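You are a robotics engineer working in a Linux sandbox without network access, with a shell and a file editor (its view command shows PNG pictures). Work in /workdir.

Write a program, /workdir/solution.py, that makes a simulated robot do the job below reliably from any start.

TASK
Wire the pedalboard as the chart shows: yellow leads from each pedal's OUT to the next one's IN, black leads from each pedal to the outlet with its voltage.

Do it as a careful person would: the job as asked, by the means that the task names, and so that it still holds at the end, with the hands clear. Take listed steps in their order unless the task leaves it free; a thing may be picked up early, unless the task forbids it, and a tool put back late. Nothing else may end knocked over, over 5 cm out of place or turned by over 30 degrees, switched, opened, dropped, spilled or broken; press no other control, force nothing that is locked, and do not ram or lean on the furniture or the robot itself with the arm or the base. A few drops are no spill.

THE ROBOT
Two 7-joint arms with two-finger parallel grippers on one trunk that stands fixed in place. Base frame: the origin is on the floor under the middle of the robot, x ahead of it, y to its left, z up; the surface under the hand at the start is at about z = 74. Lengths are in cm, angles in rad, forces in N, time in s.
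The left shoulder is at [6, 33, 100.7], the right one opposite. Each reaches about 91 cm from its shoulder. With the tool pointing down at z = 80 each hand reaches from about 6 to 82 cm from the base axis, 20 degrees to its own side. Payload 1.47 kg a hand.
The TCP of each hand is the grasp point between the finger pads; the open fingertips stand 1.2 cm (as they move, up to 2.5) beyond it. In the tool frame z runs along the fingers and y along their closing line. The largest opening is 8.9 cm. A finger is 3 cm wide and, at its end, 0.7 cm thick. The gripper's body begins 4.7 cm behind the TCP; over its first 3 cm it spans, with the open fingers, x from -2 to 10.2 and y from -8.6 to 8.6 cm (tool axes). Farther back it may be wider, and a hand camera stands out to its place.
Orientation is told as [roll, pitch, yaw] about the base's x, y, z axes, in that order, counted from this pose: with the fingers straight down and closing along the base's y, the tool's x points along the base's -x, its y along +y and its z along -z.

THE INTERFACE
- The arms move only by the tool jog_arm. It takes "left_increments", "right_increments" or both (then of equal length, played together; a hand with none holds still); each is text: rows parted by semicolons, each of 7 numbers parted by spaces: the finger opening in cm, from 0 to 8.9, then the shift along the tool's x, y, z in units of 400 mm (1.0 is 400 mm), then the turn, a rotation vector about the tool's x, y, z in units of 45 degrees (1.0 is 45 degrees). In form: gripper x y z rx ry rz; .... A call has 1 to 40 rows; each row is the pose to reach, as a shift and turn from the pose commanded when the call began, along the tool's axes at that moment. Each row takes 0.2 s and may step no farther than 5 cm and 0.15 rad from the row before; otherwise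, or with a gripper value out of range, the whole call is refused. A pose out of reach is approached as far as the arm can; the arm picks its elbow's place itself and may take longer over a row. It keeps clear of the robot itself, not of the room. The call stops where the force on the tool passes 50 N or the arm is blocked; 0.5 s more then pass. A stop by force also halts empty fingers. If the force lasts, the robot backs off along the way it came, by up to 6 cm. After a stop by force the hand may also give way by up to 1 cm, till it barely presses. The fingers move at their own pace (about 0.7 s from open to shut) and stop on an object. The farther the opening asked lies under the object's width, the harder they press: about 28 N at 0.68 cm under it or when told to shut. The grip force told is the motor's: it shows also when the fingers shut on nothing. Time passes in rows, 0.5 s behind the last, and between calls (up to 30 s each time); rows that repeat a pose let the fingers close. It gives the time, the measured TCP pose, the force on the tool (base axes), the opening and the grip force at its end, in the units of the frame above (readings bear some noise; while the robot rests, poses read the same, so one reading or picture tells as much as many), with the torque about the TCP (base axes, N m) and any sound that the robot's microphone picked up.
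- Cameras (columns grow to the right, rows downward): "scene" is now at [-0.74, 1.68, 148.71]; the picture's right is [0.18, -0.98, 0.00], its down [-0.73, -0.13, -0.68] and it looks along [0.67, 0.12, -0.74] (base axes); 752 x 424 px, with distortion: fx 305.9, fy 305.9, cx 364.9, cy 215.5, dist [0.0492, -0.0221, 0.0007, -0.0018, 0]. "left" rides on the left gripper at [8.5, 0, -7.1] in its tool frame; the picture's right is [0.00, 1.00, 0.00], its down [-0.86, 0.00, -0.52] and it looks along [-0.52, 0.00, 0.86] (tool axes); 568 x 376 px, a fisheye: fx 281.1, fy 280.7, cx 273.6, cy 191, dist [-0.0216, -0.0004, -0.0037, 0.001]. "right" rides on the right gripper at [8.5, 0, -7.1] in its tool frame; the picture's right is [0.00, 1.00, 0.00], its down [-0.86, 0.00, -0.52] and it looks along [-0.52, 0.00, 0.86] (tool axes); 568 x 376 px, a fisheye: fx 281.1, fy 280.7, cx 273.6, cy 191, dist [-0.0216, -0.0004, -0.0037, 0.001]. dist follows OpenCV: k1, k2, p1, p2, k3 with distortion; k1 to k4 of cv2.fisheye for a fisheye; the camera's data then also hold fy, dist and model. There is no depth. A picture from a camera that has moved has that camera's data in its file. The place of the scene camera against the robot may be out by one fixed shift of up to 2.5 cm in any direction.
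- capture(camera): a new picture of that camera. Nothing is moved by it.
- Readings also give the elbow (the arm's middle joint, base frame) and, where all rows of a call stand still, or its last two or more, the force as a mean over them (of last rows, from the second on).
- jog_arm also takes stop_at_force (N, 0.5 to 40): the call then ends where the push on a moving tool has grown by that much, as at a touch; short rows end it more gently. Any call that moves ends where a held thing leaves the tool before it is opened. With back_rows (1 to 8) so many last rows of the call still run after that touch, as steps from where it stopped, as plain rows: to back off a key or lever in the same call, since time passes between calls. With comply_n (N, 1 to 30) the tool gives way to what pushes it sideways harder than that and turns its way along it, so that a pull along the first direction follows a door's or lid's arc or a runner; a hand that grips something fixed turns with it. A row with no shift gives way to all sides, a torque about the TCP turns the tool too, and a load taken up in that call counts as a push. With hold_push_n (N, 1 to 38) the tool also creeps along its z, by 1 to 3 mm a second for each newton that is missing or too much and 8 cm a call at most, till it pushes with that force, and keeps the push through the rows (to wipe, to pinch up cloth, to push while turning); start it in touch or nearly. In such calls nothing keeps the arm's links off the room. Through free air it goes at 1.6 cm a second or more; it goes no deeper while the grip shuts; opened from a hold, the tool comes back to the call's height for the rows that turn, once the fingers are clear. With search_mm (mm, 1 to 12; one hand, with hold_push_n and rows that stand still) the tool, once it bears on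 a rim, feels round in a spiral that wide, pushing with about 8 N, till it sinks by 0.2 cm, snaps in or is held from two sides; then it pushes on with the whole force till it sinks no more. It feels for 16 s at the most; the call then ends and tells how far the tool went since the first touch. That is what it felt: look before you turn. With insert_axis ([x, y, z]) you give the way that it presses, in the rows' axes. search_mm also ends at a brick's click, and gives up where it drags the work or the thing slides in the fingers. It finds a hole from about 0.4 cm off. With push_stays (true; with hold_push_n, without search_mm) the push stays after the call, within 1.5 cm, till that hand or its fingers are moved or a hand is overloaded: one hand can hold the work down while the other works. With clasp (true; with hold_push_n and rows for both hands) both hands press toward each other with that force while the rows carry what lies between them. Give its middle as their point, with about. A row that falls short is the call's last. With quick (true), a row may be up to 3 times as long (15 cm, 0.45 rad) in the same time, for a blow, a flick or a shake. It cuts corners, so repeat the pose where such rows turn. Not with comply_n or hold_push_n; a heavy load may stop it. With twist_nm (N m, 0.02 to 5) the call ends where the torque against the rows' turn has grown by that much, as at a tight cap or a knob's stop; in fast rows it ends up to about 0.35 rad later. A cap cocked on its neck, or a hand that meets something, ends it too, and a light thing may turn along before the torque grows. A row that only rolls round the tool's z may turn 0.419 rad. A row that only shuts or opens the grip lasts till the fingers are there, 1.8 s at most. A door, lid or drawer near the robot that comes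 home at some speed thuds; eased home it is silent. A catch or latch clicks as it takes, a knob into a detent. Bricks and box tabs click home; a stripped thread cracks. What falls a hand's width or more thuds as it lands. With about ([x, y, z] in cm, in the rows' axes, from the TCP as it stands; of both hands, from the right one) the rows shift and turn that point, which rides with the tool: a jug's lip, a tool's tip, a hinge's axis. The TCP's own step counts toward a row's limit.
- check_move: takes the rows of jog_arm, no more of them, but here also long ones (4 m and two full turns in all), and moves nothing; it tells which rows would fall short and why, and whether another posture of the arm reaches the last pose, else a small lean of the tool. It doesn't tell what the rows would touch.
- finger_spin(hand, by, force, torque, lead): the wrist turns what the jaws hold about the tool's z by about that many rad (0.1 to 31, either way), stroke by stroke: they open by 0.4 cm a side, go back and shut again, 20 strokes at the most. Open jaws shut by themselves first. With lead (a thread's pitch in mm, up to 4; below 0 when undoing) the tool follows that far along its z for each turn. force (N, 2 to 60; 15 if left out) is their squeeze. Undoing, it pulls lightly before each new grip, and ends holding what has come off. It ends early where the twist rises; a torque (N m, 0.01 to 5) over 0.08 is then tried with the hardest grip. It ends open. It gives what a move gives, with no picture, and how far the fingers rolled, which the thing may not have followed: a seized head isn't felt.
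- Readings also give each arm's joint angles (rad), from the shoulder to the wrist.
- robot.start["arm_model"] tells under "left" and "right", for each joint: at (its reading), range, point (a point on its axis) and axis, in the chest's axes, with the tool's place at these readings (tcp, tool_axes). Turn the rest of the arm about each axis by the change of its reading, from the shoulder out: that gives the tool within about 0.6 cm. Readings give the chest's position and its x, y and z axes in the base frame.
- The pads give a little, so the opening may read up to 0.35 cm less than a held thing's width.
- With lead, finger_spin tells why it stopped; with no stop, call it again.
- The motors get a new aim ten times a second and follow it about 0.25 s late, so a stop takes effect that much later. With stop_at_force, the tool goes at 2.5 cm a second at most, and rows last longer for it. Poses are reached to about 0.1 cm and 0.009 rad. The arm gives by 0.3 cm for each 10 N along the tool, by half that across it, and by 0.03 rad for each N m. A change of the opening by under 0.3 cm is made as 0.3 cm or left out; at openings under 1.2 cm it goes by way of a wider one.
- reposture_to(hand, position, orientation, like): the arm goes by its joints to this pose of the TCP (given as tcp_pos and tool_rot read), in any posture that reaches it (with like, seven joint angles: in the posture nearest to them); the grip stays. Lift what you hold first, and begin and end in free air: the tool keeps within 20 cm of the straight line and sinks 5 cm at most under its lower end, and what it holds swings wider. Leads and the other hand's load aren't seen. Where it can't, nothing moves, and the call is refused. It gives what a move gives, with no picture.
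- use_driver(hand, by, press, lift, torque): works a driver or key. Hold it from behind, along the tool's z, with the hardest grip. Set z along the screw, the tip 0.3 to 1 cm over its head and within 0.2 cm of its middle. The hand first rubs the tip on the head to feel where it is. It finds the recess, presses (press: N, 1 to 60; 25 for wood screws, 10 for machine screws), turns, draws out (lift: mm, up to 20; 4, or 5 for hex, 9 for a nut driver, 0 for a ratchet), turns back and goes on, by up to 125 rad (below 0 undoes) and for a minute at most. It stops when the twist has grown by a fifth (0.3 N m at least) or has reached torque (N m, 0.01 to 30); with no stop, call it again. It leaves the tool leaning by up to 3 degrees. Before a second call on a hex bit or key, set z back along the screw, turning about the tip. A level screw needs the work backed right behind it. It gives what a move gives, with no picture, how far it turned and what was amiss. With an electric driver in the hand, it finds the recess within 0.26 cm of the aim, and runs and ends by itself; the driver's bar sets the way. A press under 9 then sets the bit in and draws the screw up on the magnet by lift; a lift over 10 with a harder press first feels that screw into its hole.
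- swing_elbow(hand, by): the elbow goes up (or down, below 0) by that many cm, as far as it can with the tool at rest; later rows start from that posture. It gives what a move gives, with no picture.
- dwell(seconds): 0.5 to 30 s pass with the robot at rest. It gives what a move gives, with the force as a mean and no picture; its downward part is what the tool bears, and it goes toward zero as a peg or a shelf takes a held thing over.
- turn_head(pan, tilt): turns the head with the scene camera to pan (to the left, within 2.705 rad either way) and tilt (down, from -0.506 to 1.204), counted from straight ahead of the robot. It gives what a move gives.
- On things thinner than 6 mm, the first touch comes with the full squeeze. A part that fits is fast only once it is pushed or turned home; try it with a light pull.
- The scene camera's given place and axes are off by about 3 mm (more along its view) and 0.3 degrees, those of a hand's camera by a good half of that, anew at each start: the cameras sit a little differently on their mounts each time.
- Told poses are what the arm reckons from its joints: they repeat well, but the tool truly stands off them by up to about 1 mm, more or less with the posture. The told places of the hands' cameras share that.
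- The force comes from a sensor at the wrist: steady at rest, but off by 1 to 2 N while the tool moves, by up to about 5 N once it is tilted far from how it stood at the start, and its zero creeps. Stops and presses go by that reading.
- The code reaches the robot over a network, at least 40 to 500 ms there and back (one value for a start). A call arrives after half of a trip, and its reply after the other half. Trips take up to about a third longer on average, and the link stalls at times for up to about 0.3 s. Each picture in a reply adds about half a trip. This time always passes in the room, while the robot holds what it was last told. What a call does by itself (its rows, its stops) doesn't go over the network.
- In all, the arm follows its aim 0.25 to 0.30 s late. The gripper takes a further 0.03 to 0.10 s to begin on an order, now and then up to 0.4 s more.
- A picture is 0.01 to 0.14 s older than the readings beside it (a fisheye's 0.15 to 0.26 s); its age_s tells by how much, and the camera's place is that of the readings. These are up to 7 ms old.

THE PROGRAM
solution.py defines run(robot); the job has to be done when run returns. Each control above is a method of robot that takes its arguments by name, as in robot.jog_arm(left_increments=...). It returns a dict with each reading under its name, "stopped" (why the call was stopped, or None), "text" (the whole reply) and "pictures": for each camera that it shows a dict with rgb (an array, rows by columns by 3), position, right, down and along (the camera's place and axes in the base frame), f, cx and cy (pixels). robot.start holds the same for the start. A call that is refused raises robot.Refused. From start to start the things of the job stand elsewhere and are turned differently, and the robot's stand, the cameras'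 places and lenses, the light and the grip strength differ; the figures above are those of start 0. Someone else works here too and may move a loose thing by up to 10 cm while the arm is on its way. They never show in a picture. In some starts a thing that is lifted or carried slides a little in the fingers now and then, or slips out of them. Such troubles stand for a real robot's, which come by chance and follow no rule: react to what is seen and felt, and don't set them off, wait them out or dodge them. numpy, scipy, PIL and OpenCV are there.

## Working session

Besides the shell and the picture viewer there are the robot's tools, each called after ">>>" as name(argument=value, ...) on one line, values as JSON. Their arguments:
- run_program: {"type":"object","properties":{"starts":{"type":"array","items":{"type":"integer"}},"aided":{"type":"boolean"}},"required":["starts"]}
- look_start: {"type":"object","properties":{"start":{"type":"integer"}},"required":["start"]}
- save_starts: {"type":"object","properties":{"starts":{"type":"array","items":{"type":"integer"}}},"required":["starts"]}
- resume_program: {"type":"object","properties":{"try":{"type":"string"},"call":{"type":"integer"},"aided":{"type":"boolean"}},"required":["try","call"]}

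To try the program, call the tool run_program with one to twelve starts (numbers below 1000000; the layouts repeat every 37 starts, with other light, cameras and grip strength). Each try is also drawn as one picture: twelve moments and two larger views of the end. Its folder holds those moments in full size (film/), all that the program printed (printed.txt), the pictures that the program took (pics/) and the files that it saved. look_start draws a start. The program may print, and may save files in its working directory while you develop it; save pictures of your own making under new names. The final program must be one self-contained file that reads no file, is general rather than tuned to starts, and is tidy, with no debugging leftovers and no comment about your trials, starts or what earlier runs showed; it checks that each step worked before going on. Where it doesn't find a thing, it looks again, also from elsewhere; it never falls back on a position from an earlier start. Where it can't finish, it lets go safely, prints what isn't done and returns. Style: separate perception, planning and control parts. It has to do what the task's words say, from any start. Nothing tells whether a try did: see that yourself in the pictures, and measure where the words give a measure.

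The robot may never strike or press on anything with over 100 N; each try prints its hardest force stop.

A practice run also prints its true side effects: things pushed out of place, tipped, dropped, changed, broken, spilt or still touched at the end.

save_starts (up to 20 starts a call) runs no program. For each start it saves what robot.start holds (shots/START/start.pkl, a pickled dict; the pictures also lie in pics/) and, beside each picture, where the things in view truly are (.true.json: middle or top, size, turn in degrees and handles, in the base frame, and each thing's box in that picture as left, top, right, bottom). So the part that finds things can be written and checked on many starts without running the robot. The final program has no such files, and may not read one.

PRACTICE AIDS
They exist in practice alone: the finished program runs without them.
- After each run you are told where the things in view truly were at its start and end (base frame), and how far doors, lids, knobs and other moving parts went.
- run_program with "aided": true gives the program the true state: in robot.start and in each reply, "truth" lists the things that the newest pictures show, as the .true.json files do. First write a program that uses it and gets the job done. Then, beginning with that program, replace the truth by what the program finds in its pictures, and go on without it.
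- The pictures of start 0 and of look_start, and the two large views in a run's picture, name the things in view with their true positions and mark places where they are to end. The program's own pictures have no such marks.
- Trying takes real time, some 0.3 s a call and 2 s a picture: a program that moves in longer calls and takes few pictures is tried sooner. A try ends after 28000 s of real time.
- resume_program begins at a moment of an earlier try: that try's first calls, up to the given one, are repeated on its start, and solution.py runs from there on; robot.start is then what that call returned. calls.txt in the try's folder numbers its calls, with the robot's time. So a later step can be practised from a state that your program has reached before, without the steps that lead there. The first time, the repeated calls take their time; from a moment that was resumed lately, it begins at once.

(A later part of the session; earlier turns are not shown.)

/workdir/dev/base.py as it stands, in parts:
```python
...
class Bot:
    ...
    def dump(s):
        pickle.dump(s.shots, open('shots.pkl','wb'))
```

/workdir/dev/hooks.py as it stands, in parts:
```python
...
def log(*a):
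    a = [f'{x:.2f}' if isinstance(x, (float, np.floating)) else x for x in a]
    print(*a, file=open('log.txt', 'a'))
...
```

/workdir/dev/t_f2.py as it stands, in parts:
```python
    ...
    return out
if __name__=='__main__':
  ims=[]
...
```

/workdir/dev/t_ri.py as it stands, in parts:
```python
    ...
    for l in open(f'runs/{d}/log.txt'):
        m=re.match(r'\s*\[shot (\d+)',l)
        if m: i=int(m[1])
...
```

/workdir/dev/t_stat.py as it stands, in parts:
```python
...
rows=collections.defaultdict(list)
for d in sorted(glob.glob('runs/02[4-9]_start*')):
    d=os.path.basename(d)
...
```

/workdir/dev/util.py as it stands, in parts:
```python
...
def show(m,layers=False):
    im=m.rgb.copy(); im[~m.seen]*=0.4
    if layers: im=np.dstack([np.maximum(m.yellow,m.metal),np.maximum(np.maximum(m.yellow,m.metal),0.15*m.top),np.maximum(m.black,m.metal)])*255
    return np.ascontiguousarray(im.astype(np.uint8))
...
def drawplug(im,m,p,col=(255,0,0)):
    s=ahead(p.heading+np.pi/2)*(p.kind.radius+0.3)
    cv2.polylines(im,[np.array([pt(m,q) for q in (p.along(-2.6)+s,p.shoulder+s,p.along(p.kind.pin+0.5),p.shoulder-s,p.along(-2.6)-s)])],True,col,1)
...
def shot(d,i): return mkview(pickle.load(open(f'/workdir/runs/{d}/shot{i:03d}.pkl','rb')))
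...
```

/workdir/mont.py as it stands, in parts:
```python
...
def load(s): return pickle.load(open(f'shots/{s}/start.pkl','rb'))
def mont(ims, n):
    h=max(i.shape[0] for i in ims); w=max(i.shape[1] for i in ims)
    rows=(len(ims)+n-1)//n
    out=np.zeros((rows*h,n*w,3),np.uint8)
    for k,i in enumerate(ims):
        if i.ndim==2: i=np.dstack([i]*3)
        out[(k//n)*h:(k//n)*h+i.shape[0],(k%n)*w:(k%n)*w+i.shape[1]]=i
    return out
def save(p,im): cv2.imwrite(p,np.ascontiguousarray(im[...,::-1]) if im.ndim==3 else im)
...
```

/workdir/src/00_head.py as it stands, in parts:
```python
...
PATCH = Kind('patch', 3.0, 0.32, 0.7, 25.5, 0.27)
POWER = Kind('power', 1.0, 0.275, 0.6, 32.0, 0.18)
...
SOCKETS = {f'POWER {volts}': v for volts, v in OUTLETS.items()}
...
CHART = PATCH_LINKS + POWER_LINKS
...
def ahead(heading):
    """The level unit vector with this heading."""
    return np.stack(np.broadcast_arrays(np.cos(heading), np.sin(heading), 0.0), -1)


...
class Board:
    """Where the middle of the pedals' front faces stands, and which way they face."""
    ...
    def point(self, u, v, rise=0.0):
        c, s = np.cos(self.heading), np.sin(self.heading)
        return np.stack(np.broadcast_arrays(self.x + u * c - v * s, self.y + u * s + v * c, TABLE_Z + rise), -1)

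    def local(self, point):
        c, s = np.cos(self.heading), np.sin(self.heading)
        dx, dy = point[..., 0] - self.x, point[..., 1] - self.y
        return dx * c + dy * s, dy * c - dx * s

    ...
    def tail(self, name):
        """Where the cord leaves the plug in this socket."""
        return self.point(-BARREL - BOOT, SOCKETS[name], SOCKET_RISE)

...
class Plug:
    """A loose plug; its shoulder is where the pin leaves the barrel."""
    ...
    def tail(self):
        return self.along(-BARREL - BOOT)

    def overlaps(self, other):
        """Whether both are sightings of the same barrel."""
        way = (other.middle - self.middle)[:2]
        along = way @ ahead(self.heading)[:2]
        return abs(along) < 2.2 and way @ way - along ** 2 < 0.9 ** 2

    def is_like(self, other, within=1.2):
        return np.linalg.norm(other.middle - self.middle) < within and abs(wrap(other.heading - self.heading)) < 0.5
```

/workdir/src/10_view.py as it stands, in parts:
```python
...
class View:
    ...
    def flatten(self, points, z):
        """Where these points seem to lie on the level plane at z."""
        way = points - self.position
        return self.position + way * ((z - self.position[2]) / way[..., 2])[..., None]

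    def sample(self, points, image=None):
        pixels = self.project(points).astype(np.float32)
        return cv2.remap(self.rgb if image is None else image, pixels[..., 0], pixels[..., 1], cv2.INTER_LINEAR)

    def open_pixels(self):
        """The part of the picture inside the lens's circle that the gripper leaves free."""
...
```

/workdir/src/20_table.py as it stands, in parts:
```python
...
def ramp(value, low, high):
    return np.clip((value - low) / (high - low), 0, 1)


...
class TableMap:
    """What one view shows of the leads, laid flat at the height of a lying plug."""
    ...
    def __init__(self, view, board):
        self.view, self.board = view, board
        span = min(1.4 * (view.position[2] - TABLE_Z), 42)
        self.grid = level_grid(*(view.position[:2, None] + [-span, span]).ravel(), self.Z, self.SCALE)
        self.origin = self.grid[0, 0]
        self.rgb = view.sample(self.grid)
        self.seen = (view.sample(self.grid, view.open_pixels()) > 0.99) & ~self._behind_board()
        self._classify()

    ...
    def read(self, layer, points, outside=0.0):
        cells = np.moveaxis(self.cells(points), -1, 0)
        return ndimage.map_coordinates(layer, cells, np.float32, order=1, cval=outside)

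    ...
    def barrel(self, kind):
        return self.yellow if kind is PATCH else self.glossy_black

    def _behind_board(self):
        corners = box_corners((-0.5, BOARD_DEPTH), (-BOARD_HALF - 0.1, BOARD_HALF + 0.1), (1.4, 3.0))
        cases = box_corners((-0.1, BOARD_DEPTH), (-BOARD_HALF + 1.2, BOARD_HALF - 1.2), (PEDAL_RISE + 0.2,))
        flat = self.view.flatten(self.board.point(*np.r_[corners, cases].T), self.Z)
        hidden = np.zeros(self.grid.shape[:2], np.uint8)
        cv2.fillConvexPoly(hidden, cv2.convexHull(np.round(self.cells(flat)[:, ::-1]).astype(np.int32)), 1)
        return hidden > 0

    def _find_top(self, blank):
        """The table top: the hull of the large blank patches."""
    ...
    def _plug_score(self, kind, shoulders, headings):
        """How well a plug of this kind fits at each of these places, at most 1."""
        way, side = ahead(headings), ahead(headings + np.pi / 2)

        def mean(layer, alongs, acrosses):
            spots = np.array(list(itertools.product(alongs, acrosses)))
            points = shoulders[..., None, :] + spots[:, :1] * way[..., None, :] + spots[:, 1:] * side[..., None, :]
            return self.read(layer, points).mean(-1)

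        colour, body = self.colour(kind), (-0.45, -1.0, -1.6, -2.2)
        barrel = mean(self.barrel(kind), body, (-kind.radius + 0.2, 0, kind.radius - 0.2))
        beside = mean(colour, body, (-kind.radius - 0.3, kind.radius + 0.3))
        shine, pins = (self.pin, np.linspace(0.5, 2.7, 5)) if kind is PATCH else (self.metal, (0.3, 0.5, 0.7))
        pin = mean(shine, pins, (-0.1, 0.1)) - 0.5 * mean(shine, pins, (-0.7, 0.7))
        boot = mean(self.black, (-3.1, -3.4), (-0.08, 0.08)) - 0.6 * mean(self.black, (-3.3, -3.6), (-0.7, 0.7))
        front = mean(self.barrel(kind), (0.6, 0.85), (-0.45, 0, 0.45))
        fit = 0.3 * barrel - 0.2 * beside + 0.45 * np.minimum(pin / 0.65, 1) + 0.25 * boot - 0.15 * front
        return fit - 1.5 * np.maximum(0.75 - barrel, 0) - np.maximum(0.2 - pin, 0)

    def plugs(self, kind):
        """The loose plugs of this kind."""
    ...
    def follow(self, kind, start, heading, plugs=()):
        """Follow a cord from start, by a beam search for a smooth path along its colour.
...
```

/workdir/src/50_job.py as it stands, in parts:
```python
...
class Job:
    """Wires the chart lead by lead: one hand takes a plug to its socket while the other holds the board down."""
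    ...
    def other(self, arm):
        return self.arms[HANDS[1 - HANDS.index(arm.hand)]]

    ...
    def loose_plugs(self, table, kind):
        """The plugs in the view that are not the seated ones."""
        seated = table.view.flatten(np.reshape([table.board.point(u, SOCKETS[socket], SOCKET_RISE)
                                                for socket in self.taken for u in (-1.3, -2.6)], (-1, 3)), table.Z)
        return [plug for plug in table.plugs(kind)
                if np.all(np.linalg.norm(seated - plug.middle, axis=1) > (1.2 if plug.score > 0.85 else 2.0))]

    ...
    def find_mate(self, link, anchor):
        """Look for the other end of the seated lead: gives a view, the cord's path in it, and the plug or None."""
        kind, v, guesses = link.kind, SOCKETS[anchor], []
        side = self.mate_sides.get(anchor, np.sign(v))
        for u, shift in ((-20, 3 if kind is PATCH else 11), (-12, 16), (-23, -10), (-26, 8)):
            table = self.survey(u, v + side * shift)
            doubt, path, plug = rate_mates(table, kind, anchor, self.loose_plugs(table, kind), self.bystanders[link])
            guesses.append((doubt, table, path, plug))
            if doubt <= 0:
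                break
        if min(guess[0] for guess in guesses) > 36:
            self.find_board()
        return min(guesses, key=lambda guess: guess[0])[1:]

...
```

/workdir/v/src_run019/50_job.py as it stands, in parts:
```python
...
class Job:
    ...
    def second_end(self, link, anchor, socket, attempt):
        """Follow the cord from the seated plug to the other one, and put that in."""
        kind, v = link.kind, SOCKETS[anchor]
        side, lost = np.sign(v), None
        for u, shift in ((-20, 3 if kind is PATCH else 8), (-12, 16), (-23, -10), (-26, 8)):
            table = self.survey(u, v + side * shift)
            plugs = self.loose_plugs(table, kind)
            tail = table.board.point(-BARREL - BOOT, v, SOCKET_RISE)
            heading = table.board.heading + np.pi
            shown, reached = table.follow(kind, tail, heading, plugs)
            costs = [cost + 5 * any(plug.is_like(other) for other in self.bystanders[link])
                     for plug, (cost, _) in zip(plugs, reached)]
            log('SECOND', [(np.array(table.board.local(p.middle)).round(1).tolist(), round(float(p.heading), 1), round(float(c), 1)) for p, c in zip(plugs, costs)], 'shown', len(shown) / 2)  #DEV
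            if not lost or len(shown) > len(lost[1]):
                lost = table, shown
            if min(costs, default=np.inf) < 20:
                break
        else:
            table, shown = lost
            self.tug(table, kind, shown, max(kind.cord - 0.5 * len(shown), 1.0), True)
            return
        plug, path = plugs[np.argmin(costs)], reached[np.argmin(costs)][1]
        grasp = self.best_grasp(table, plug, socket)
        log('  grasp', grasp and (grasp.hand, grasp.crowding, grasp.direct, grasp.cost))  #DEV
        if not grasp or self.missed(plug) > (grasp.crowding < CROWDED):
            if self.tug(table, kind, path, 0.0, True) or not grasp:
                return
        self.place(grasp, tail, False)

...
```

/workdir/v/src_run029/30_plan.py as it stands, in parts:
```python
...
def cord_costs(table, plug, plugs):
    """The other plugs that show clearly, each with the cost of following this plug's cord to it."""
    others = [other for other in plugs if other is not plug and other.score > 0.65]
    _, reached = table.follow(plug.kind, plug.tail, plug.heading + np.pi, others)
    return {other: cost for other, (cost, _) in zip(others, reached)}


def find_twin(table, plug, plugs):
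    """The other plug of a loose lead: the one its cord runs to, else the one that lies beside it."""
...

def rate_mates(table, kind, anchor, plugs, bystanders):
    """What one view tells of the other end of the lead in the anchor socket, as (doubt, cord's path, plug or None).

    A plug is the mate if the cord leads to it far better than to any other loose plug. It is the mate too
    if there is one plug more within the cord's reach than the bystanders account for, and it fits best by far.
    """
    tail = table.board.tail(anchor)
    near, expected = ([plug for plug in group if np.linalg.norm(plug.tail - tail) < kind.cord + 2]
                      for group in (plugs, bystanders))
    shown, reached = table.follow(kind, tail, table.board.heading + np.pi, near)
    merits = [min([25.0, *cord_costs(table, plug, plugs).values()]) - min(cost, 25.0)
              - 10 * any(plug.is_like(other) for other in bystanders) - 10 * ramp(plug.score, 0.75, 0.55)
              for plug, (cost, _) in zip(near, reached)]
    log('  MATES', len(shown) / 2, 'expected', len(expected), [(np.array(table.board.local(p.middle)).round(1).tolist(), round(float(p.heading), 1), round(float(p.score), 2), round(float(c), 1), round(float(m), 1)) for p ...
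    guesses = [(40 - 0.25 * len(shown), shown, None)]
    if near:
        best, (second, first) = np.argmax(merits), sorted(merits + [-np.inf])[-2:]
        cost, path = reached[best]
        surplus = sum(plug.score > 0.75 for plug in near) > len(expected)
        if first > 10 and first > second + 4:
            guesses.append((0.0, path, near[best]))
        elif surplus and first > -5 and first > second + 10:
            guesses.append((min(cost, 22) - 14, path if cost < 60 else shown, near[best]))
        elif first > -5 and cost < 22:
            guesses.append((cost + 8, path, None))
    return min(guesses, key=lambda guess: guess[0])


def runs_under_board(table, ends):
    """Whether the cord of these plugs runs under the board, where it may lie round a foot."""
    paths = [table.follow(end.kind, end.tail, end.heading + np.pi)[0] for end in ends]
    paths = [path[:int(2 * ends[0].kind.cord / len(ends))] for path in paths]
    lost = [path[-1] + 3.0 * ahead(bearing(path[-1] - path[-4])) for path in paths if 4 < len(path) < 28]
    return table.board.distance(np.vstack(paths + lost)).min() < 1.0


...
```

```bash
cd /workdir; grep -n "FIRST" runs/029_start30/log.txt | sed -n 7,9p | cut -c1-250; python - <<'E'
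from dev.t_m import *
sts=[eval(l) for l in open('runs/029_start30/states.txt')]
st=[s for s in sts if s['call']>=296][0]
print(st['by']); b=Board(*st['board'])
for k,s,h in st['by'][3]: print(b.local(np.array(s)),h)
t=TableMap(shot('029_start30',36),b)
im=show(t)
for p in t.plugs(POWER): print(np.array(b.local(p.middle)),p.heading,p.score); drawplug(im,t,p)
save('v/a.png',cv2.resize(up(im)[150:450,100:450],None,fx=3,fy=3,interpolation=cv2.INTER_CUBIC))
E
```

```text
300:FIRST 2 [-10.04 -12.92] 1.40 twin [-13.92 -12.58] cost 1.43 ('right', 'REVERB IN', np.float64(0.0), np.True_) [1.4, 2.4]
401:FIRST 5 [-21.31  36.18] 2.96 twin [-21.74  32.2 ] cost 7.06 ('left', 'FUZZ 9V', np.float64(0.0), np.True_) [7.1, 8.4, 9.0, 10.2, 11.0]
874:FIRST 5 [ -8.42 -22.49] 2.95 twin [ -7.54 -18.73] cost 4.38 ('right', 'REVERB 24V', np.float64(0.0), np.True_) [4.4, 8.5, 8.9, 10.5]
{0: [('patch', [44.37, 23.65, 74.7], 1.657), ('patch', [48.35, 23.83, 74.7], 1.628), ('patch', [52.66, 7.69, 74.7], 1.439), ('patch', [56.6, 7.1, 74.7], 1.406)], 1: [('patch', [52.73, 7.51, 74.7], 1.455), ('patch', [56.7, 6.95, 74.7], 1.431)], 2: [], 3: [('power', [55.19, 47.91, 74.6], 2.544), ('power', [56.64, 49.32, 74.6], 2.572), ('power', [56.46, 48.9, 74.6], 2.013)], 4: [], 5: [], 6: []}
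(np.float64(-13.914909236121229), np.float64(28.835502978931913)) 2.544
(np.float64(-12.552606695111255), np.float64(30.33040491108592)) 2.572
(np.float64(-12.70694282225363), np.float64(29.900311479540292)) 2.013
[-21.38  36.29] 2.9629820920027283 0.94845605
[-21.85  32.34] 2.963868451816243 0.94698507
[-12.81  28.18] 2.544579950080287 0.8982077
[-11.46  29.71] 2.573904111239992 0.7992059
[-12.11  28.79] 2.014011635382781 0.7766847
```

View /workdir/v/a.png

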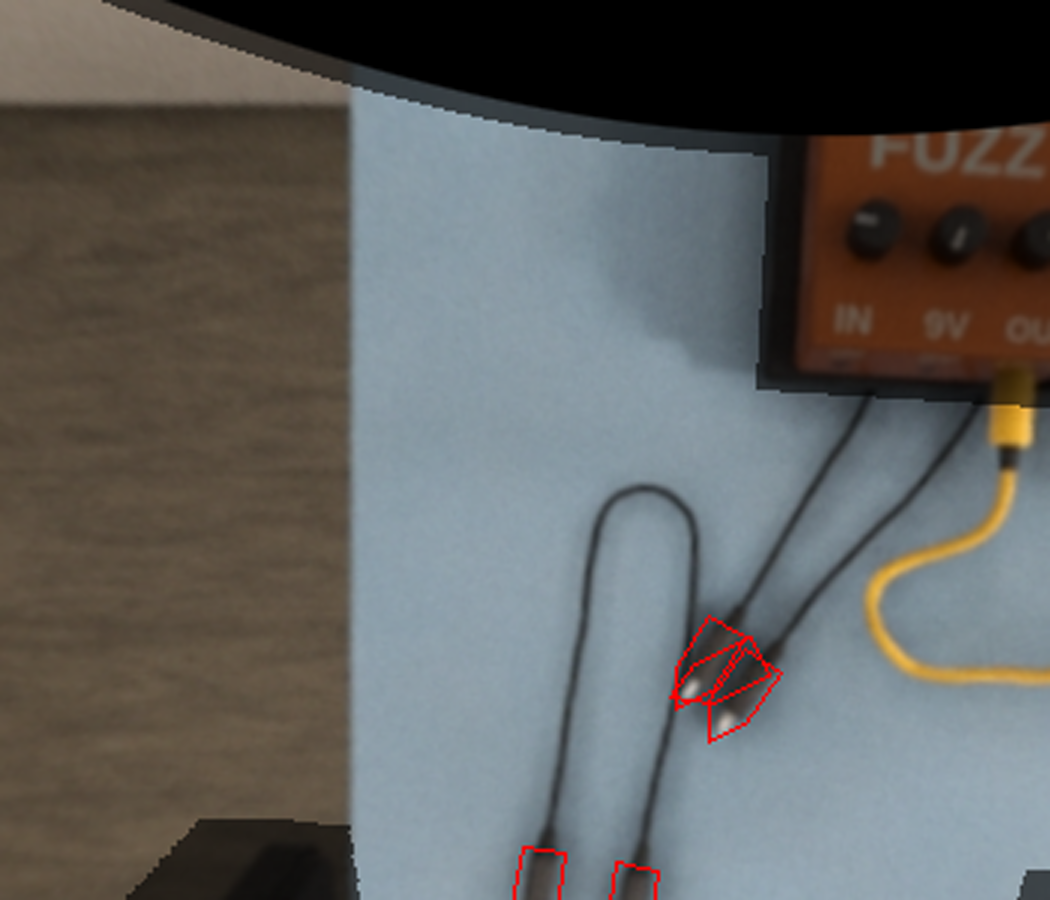

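```bash
cd /workdir; nproc; python - <<'E'
def sub(f,a,b):
    s=open(f).read(); assert s.count(a)==1,(f,a,s.count(a)); open(f,'w').write(s.replace(a,b))
sub('src/00_head.py','''        """Whether both are sightings of the same barrel."""
        way = (other.middle - self.middle)[:2]
        along = way @ ahead(self.heading)[:2]
        return abs(along) < 2.2 and way @ way - along ** 2 < 0.9 ** 2
''','''        """Whether both are sightings of the same barrel, or of the same pin."""
        way = other.middle - self.middle
        return (abs(way @ ahead(self.heading)) < 2.2 and abs(way @ ahead(self.heading + np.pi / 2)) < 0.9
                or np.linalg.norm(other.shoulder - self.shoulder) < 0.9)
''')
sub('src/20_table.py','''        self.seen = (view.sample(self.grid, view.open_pixels()) > 0.99) & ~self._behind_board()
''','''        self.hidden = self._behind_board()
        self.seen = (view.sample(self.grid, view.open_pixels()) > 0.99) & (self.hidden == 0)
''')
sub('src/20_table.py','''        return hidden > 0

''','''        return hidden

''')
sub('src/20_table.py','''        pin = mean(shine, pins, (-0.1, 0.1)) - 0.5 * mean(shine, pins, (-0.7, 0.7))
''','''        pin = mean(shine, pins, (-0.1, 0.1)) - 0.5 * mean(shine, pins, (-0.7, 0.7))
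        pin += 0.4 * mean(self.hidden, pins, (0.0,))
''')
sub('src/20_table.py','''        """How well a plug of this kind fits at each of these places, at most 1."""''','''        """How well a plug of this kind fits at each of these places, at most 1; its pin may be under the board."""''')
E
cat > dev/eps.py <<'E'
from dev.util import *
import re,os
def episodes(pat='runs/02[4-9]_start*'):
    out=[]
    for d in sorted(glob.glob(pat)):
        if not os.path.exists(d+'/states.txt'): continue
        sts=[eval(l) for l in open(d+'/states.txt')]; k=-1; ep=None; last=None; board=None
        for l in open(d+'/log.txt'):
            if l.startswith('LINK'):
                k+=1; m=re.match(r"LINK (\(.*\)) attempt (\d+) empty (.*)",l); socks=eval(m[1]); empty=eval(m[3]); ep=None
                if len(empty)==1:
                    link=[i for i,c in enumerate(CHART) if c.sockets==socks][0]
                    ep=dict(run=os.path.basename(d),link=link,anchor=[s for s in socks if s not in empty][0],st=sts[k],shots=[],old=[],att=int(m[2]),text=''); out.append(ep); board=sts[k]['board']
            m=re.match(r'\s*\[shot (\d+)',l)
            if m: last=int(m[1])
            if l.startswith('BOARD ['): x,y,h=map(float,l[7:l.index("]")].split()); board=(x,y,h/100)
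            if ep is not None:
                if l.startswith('  MATES'): ep['shots'].append((last,board)); ep['old'].append(l.strip())
                elif l.startswith(('HOVER','TUG','INSERT','  grasp','HOLD','SETDOWN')): ep['text']+=l
    return [e for e in out if e['shots']]
def bystanders(e):
    return [Plug(PATCH if k=='patch' else POWER,np.array(s),h,1.0) for k,s,h in e['st'].get('by',{}).get(e['link'],[])]
def loose(table,kind,taken):
    return Job.loose_plugs(types.SimpleNamespace(taken=set(taken)),table,kind)
def one(a):
    e,(i,board)=a; kind=CHART[e['link']].kind; t=TableMap(shot(e['run'],i),Board(*board))
    plugs=loose(t,kind,e['st']['taken'])
    shown,reached=t.follow(kind,t.board.tail(e['anchor']),t.board.heading+np.pi,plugs)
    P=np.full((len(plugs),)*2,np.inf)
    for j,p in enumerate(plugs):
        P[j]=[c for c,_ in t.follow(kind,p.tail,p.heading+np.pi,plugs)[1]]
    return dict(i=i,plugs=[(p.shoulder,p.heading,p.score,p.range) for p in plugs],T=[c for c,_ in reached],paths=[p for _,p in reached],shown=shown,P=P)
if __name__=='__main__':
    from multiprocessing import Pool
    cv2.setNumThreads(1)
    E=episodes(); jobs=[(e,s) for e in E for s in e['shots']]; print(len(E),len(jobs))
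    with Pool(4) as p: R=p.map(one,jobs,4)
    it=iter(R)
    for e in E: e['views']=[next(it) for _ in e['shots']]
    pickle.dump(E,open('v/eps.pkl','wb'))
E
time python -m dev.eps
```

```text
2
213 330
real	4m7.431s
user	7m52.083s
sys	0m6.145s
```

```bash
cd /workdir; cat > dev/t_lab.py <<'E'
from dev.eps import *
E=pickle.load(open('v/eps.pkl','rb'))
def plugs_of(e,w): return [Plug(CHART[e['link']].kind,*p) for p in w['plugs']]
def draw(n,k=0,sc=5.2):
    e=E[n]; w=e['views'][k]; b=Board(*e['shots'][k][1]); v=shot(e['run'],w['i']); c=np.clip(SOCKETS[e['anchor']],-15,15)
    U,V=np.meshgrid(np.arange(3,-31,-1/sc),np.arange(c+29,c-29,-1/sc),indexing='ij')
    im=np.clip(v.sample(b.point(U,V,0.55))*1.25,0,255).astype(np.uint8).copy()
    def px(p): u,vv=b.local(p); return int((c+29-vv)*sc),int((3-u)*sc)
    cv2.circle(im,px(v.flatten(b.tail(e['anchor']),74.55)),4,(255,0,0),1)
    for j,p in enumerate(plugs_of(e,w)): cv2.putText(im,str(j),px(p.along(p.kind.pin+1)),0,0.45,(255,0,0),1)
    for p in bystanders(e): cv2.circle(im,px(p.middle),2,(0,255,0),-1)
    cv2.putText(im,f"{n} {e['run'][1:3]}s{e['run'][9:]}",(3,int(33*sc)),0,0.45,(0,0,0),1); return im
if __name__=='__main__':
    if len(sys.argv)>1: idx=[a for a in sys.argv[1:]]
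    else:
        idx=[str(n) for n,e in enumerate(E) if len(e['views'])>1]; print(len(idx),*idx)
    save('v/a.png',mont([draw(*map(int,a.split(':'))) for a in idx],5))
    for a in idx:
        n,k=(list(map(int,a.split(':')))+[0])[:2]; e=E[n]; w=e['views'][k]
        print(a,[(j,round(float(p[2]),2),int(min(t,99)),int(min(99,np.delete(np.minimum(w['P'][j],w['P'][:,j]),j).min(initial=99)))) for j,(p,t) in enumerate(zip(w['plugs'],w['T']))])
E
python -m dev.t_lab
```

```text
41 10 26 27 32 48 58 59 60 66 88 89 104 106 107 108 128 131 138 143 150 151 152 153 157 171 186 187 188 189 190 191 192 193 194 195 196 197 198 199 204 207
10 [(0, 0.94, 99, 15), (1, 0.93, 99, 15), (2, 0.88, 99, 16), (3, 0.79, 5, 99), (4, 0.71, 99, 16)]
26 []
27 []
32 [(0, 0.81, 2, 99)]
48 [(0, 0.92, 99, 1), (1, 0.91, 99, 1), (2, 0.79, 99, 9), (3, 0.77, 2, 99), (4, 0.75, 99, 9)]
58 [(0, 0.75, 16, 99)]
59 [(0, 0.75, 16, 99)]
60 [(0, 0.96, 19, 99)]
66 [(0, 0.93, 99, 16), (1, 0.91, 99, 16), (2, 0.89, 99, 31), (3, 0.72, 4, 99), (4, 0.57, 99, 31)]
88 [(0, 0.97, 3, 1), (1, 0.95, 16, 1), (2, 0.84, 1, 2)]
89 [(0, 0.96, 16, 1), (1, 0.96, 5, 1), (2, 0.86, 2, 4)]
104 [(0, 0.99, 10, 2), (1, 0.98, 8, 2), (2, 0.8, 2, 10)]
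106 [(0, 0.9, 99, 25), (1, 0.89, 99, 25)]
107 [(0, 0.92, 99, 23), (1, 0.9, 99, 23)]
108 [(0, 0.89, 99, 25), (1, 0.9, 99, 25)]
128 [(0, 0.75, 2, 99), (1, 0.73, 99, 8), (2, 0.66, 99, 13), (3, 0.68, 99, 9), (4, 0.59, 99, 7), (5, 0.56, 99, 7), (6, 0.5, 99, 10)]
131 [(0, 0.9, 99, 2), (1, 0.88, 99, 2)]
138 [(0, 0.93, 99, 2), (1, 0.95, 99, 2), (2, 0.83, 99, 31), (3, 0.81, 4, 39), (4, 0.57, 99, 35), (5, 0.61, 99, 31)]
143 []
150 [(0, 0.96, 2, 2), (1, 0.96, 3, 2), (2, 0.77, 2, 2), (3, 0.51, 99, 99)]
151 [(0, 0.95, 1, 1), (1, 0.93, 3, 1), (2, 0.77, 2, 2)]
152 [(0, 0.93, 5, 1), (1, 0.77, 2, 7), (2, 0.85, 6, 1)]
153 [(0, 0.95, 3, 1), (1, 0.97, 3, 1), (2, 0.74, 2, 4)]
157 [(0, 0.85, 99, 2), (1, 0.86, 99, 2), (2, 0.76, 2, 99)]
171 [(0, 0.81, 3, 99)]
186 [(0, 0.99, 8, 6), (1, 0.93, 14, 6), (2, 0.78, 27, 6)]
187 [(0, 0.94, 13, 7), (1, 0.87, 21, 7), (2, 0.8, 4, 10)]
188 [(0, 0.93, 12, 7), (1, 0.87, 21, 7), (2, 0.85, 5, 11)]
189 [(0, 0.93, 12, 7), (1, 0.85, 5, 11), (2, 0.86, 21, 7)]
190 [(0, 0.94, 11, 7), (1, 0.94, 5, 10), (2, 0.87, 20, 7)]
191 [(0, 0.93, 12, 8), (1, 0.87, 21, 8)]
192 [(0, 0.95, 13, 7), (1, 0.87, 22, 8), (2, 0.58, 2, 7)]
193 [(0, 0.99, 99, 14), (1, 0.86, 27, 14), (2, 0.89, 28, 16)]
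194 [(0, 0.99, 99, 14), (1, 0.87, 29, 14), (2, 0.89, 28, 15)]
195 [(0, 1.0, 99, 14), (1, 0.88, 25, 17), (2, 0.87, 28, 14)]
196 [(0, 0.99, 99, 16), (1, 0.89, 25, 16), (2, 0.86, 25, 17)]
197 [(0, 0.99, 99, 13), (1, 0.88, 21, 16), (2, 0.86, 24, 13)]
198 [(0, 0.99, 99, 14), (1, 0.89, 21, 23), (2, 0.86, 25, 14)]
199 [(0, 0.99, 99, 14), (1, 0.89, 24, 23), (2, 0.86, 26, 14)]
204 [(0, 0.88, 99, 3), (1, 0.89, 99, 3), (2, 0.8, 1, 99)]
207 []
```

View /workdir/v/a.png

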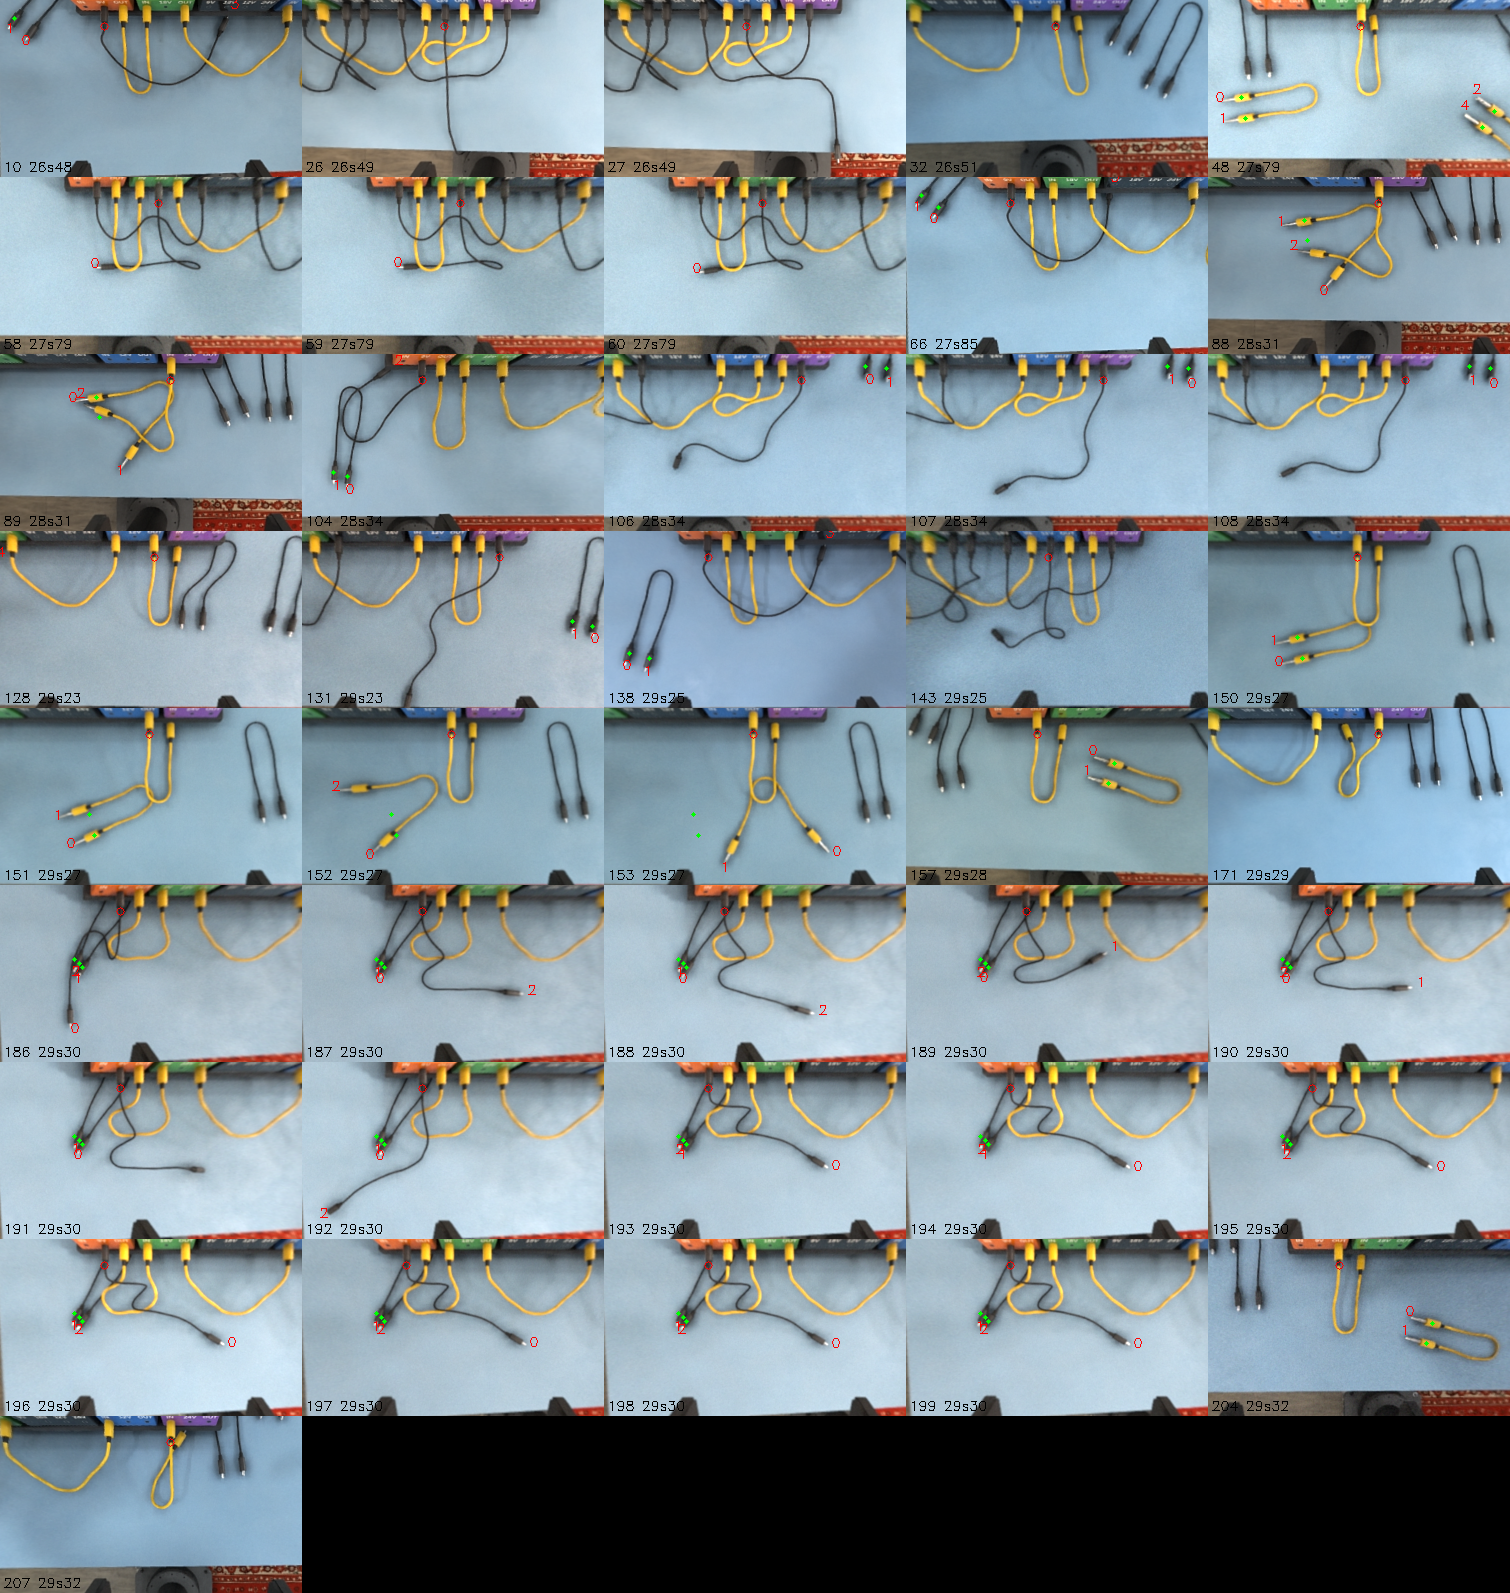

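```bash
cd /workdir; cat > dev/t_z.py <<'E'
from dev.eps import *
E=pickle.load(open('v/eps.pkl','rb'))
ims=[]
for n,k in [(106,0),(106,2),(107,0),(107,2),(108,0),(108,2),(131,0),(131,2),(143,0),(143,2),(191,0),(191,2),(192,0),(192,2),(58,0),(193,0)]:
    e=E[n]; w=e['views'][k]; t=TableMap(shot(e['run'],w['i']),Board(*e['shots'][k][1]))
    c={106:(-13,-0.5),107:(-21,-4),108:(-18,-1),131:(-28,-6),143:(-17,-1),191:(-17.5,5.5),192:(-25,38),58:(-14,22),193:(-16,3)}[n]
    x,y=pt(t,t.board.point(*c)); r=26
    a=np.clip(t.rgb[y-r:y+r,x-r:x+r]*1.2,0,255); l=np.dstack([t.metal,t.glossy_black*0.5,t.black])[y-r:y+r,x-r:x+r]*255
    im=cv2.resize(np.hstack([up(a),up(l)]).astype(np.uint8),None,fx=3.5,fy=3.5,interpolation=cv2.INTER_CUBIC)
    cv2.putText(im,f'{n}:{k}',(3,14),0,0.5,(255,0,0),1); ims.append(im)
save('v/a.png',mont(ims,4))
e=E[128]; w=e['views'][0]; b=Board(*e['shots'][0][1])
for p in w['plugs']:
    p=Plug(PATCH,*p); print(np.array(b.local(p.middle)),round(p.heading,2),p.score,round(p.range))
E
python -m dev.t_z
```

```text
[ -1.55 -19.9 ] -0.26 0.75412554 37
[-5.38 22.79] 2.59 0.73190963 50
[-9.62 21.67] -0.71 0.6621551 48
[-3.52 23.47] 3.01 0.68332785 51
[-5.93 18.36] -0.69 0.59010255 47
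[-3.45 18.7 ] 0.57 0.56148523 47
[-11.62  20.95] -0.17 0.5023469 48
```

View /workdir/v/a.png

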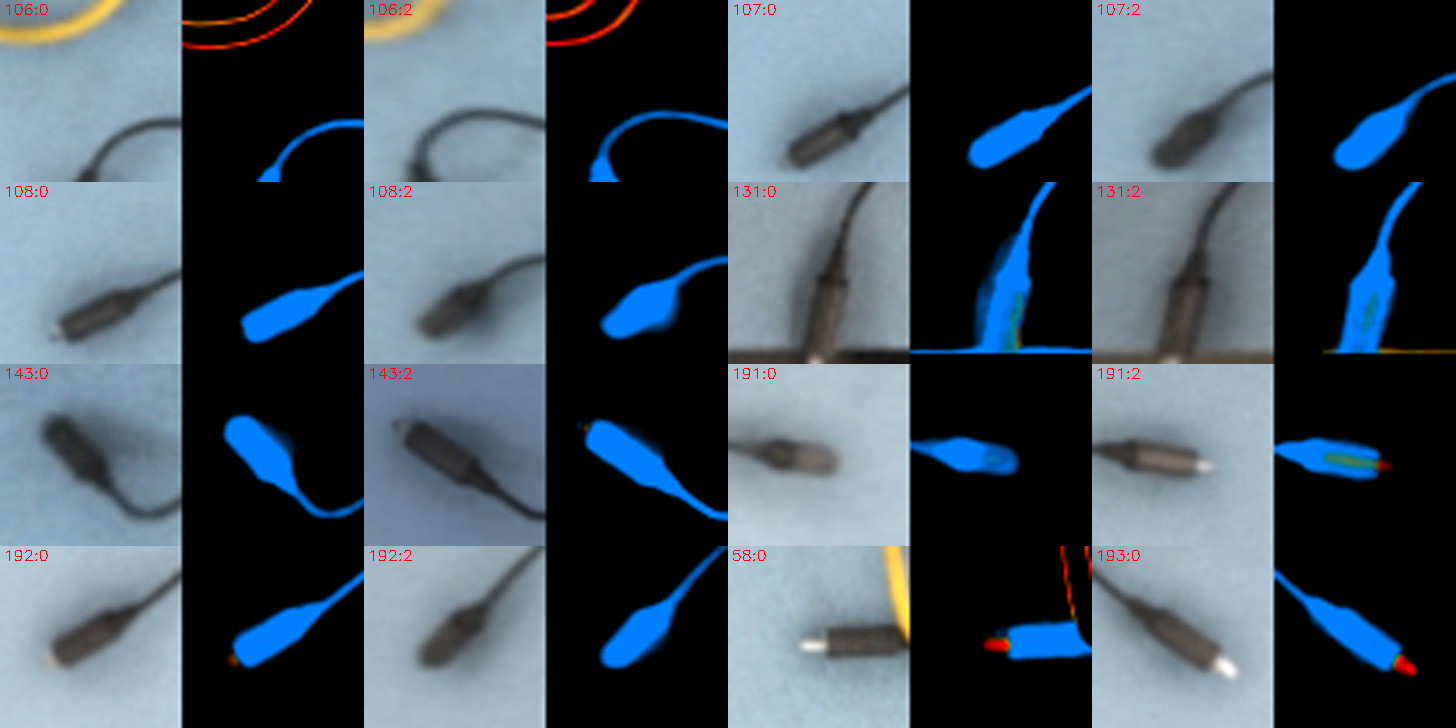

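```bash
cd /workdir; python - <<'E'
s=open('src/30_plan.py').read()
i=s.index('def rate_mates('); j=s.index('def runs_under_board(')
new='''def without_untouched(table, plugs, bystanders):
    """The plugs and the bystanders, each without the leads that still lie with both ends where they lay."""
    in_place = [plug for plug in plugs if any(plug.is_like(other) for other in bystanders)]
    untouched = [plug for plug in in_place if find_twin(table, plug, in_place)]
    return [[plug for plug in group if not any(plug.is_like(other) for other in untouched)]
            for group in (plugs, bystanders)]


def rate_mates(table, kind, anchor, plugs, bystanders, ties):
    """What one view tells of the other end of the lead in the anchor socket, as (doubt, cord's path, plug or None).

    A plug is the mate if the cord leads to it far better than to any other loose plug. It is the mate too
    if there is one plug more within the cord's reach than the bystanders account for, and it fits best by far.
    The ties gather, over the views, how well each plug's cord leads to another loose plug.
    """
    tail = table.board.tail(anchor)
    plugs, bystanders = without_untouched(table, plugs, bystanders)
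    near, expected = ([plug for plug in group if np.linalg.norm(plug.tail - tail) < kind.cord + 2]
                      for group in (plugs, bystanders))
    shown, reached = table.follow(kind, tail, table.board.heading + np.pi, near)
    ties.update({plug: min([25.0, *cord_costs(table, plug, plugs).values()]) for plug in near})
    merits = [min(tie for other, tie in ties.items() if other.is_like(plug)) - min(cost, 25.0)
              - 10 * any(plug.is_like(other) for other in bystanders) - 10 * ramp(plug.score, 0.75, 0.55)
              for plug, (cost, _) in zip(near, reached)]
    log('  MATES', len(shown) / 2, 'expected', len(expected), [(np.array(table.board.local(p.middle)).round(1).tolist(), round(float(p.heading), 1), round(float(p.score), 2), round(float(c), 1), round(float(m), 1)) for p, (c, _), m in zip(near, reached, merits)])  #DEV
    guesses = [(40 - 0.25 * len(shown), shown, None)]
    if near:
        best, (second, first) = np.argmax(merits), sorted(merits + [-np.inf])[-2:]
        cost, path = reached[best]
        surplus = sum(plug.score > 0.72 for plug in near) > len(expected)
        if first > 10 and first > second + 4:
            guesses.append((0.0, path, near[best]))
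        elif surplus and first > -5 and first > second + 10:
            guesses.append((min(cost, 22) - 14, path if cost < 60 else shown, near[best]))
        elif first > -5 and cost < 22:
            guesses.append((cost + 8, path, None))
    return min(guesses, key=lambda guess: guess[0])


'''
open('src/30_plan.py','w').write(s[:i]+new+s[j:])
def sub(f,a,b):
    s=open(f).read(); assert s.count(a)==1,(f,a,s.count(a)); open(f,'w').write(s.replace(a,b))
sub('src/50_job.py','''        kind, v, guesses = link.kind, SOCKETS[anchor], []
''','''        kind, v, guesses, ties = link.kind, SOCKETS[anchor], [], {}
''')
sub('src/50_job.py','''            doubt, path, plug = rate_mates(table, kind, anchor, self.loose_plugs(table, kind), self.bystanders[link])
''','''            plugs = self.loose_plugs(table, kind)
            doubt, path, plug = rate_mates(table, kind, anchor, plugs, self.bystanders[link], ties)
''')
E
cat > dev/t_mate.py <<'E'
from dev.eps import *
import dev.util as U
U.log=lambda *a:0
E=pickle.load(open('v/eps.pkl','rb'))
class Fake:
    def __init__(s,e,k):
        w=e['views'][k]; s.w=w; s.board=Board(*e['shots'][k][1]); s.pl=[Plug(CHART[e['link']].kind,*p) for p in w['plugs']]
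    def follow(s,kind,start,heading,plugs=()):
        j=next((j for j,p in enumerate(s.pl) if np.allclose(p.tail,start)),None); idx=[s.pl.index(p) for p in plugs]
        if j is None: return s.w['shown'],[(s.w['T'][i],s.w['paths'][i]) for i in idx]
        return None,[(s.w['P'][j,i],None) for i in idx]
for n,e in enumerate(E):
    ties={}; gs=[]; by=[]
    for p in bystanders(e):
        if not any(p.overlaps(q) for q in by): by.append(p)
    for k in range(len(e['views'])):
        t=Fake(e,k); d,path,plug=rate_mates(t,CHART[e['link']].kind,e['anchor'],t.pl,by,ties); gs.append((d,k,plug and np.array(t.board.local(plug.middle)).round(1).tolist()))
        if d<=0: break
    g=min(gs,key=lambda g:g[0])
    olds=eval(e['old'][-1][e['old'][-1].index('['):]); ob=max(olds,key=lambda o:o[-1]) if olds else None
    same=len(e['views'])==1 and g[0]<=0 and ob and np.hypot(*(np.array(ob[0])-g[2]))<0.6
    if not same: print(n,e['run'],'views',len(e['views']),'->',len(gs),'doubt',round(g[0],1),g[2],'old',ob if len(e['views'])==1 else '')
E
python -m dev.t_mate
```

```text
10 026_start48 views 2 -> 1 doubt 0.0 [-1.5, 1.2] old 
12 026_start48 views 1 -> 1 doubt 18.2 None old ([-10.3, 8.1], -0.0, 0.62, 4.0, 14.4)
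13 026_start48 views 1 -> 1 doubt 12.2 None old ([-10.0, 7.7], -0.3, 0.63, 3.9, 14.9)
26 026_start49 views 4 -> 4 doubt 25.2 None old 
27 026_start49 views 4 -> 4 doubt 22.2 None old 
32 026_start51 views 4 -> 1 doubt 0.0 [-1.4, -19.0] old 
48 027_start79 views 4 -> 1 doubt 0.0 [-1.4, 6.0] old 
58 027_start79 views 4 -> 4 doubt 2.7 [-14.1, 20.2] old 
59 027_start79 views 4 -> 4 doubt 2.9 [-14.1, 20.2] old 
60 027_start79 views 2 -> 2 doubt 4.7 [-14.9, 20.8] old 
66 027_start85 views 4 -> 1 doubt 0.0 [-1.2, 5.1] old 
88 028_start31 views 4 -> 4 doubt 10.0 None old 
89 028_start31 views 4 -> 4 doubt 9.8 None old 
104 028_start34 views 4 -> 1 doubt 0.0 [-0.8, 28.9] old 
106 028_start34 views 4 -> 4 doubt 22.2 None old 
107 028_start34 views 4 -> 4 doubt 22.2 None old 
108 028_start34 views 4 -> 4 doubt 22.2 None old 
128 029_start23 views 4 -> 1 doubt 0.0 [-1.5, -19.9] old 
131 029_start23 views 4 -> 4 doubt 0.0 [-29.3, -6.2] old 
138 029_start25 views 4 -> 1 doubt 0.0 [-1.4, 2.4] old 
143 029_start25 views 4 -> 4 doubt 22.2 None old 
146 029_start25 views 1 -> 1 doubt 0.0 [-12.7, -18.5] old ([-13.1, -17.7], 1.9, 0.63, 3.9, 15.0)
150 029_start27 views 4 -> 1 doubt 0.0 [-1.4, -18.7] old 
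151 029_start27 views 4 -> 4 doubt 9.5 None old 
152 029_start27 views 4 -> 4 doubt 9.4 None old 
153 029_start27 views 2 -> 2 doubt 9.6 None old 
157 029_start28 views 4 -> 1 doubt 0.0 [-1.6, 14.1] old 
171 029_start29 views 4 -> 1 doubt 0.0 [-1.3, -12.6] old 
186 029_start30 views 4 -> 1 doubt 0.0 [-22.1, 30.7] old 
187 029_start30 views 4 -> 1 doubt 0.0 [-17.6, 4.0] old 
188 029_start30 views 4 -> 1 doubt 0.0 [-21.0, 6.0] old 
189 029_start30 views 4 -> 1 doubt 0.0 [-11.0, 7.6] old 
190 029_start30 views 4 -> 1 doubt 0.0 [-16.7, 7.1] old 
191 029_start30 views 4 -> 3 doubt 0.0 [-17.7, 6.5] old 
192 029_start30 views 4 -> 1 doubt 0.0 [-25.1, 37.9] old 
193 029_start30 views 4 -> 4 doubt 8 [-16.1, 3.0] old 
194 029_start30 views 4 -> 4 doubt 22.2 None old 
195 029_start30 views 4 -> 2 doubt 0.0 [-16.1, 3.0] old 
196 029_start30 views 4 -> 4 doubt 8 [-16.1, 3.0] old 
197 029_start30 views 4 -> 4 doubt 8 [-16.1, 3.1] old 
198 029_start30 views 4 -> 4 doubt 8 [-16.1, 3.1] old 
199 029_start30 views 4 -> 4 doubt 8 [-16.1, 3.1] old 
204 029_start32 views 4 -> 1 doubt 0.0 [-1.4, 14.7] old 
207 029_start32 views 4 -> 2 doubt 0.0 [-1.5, -20.4] old 
```

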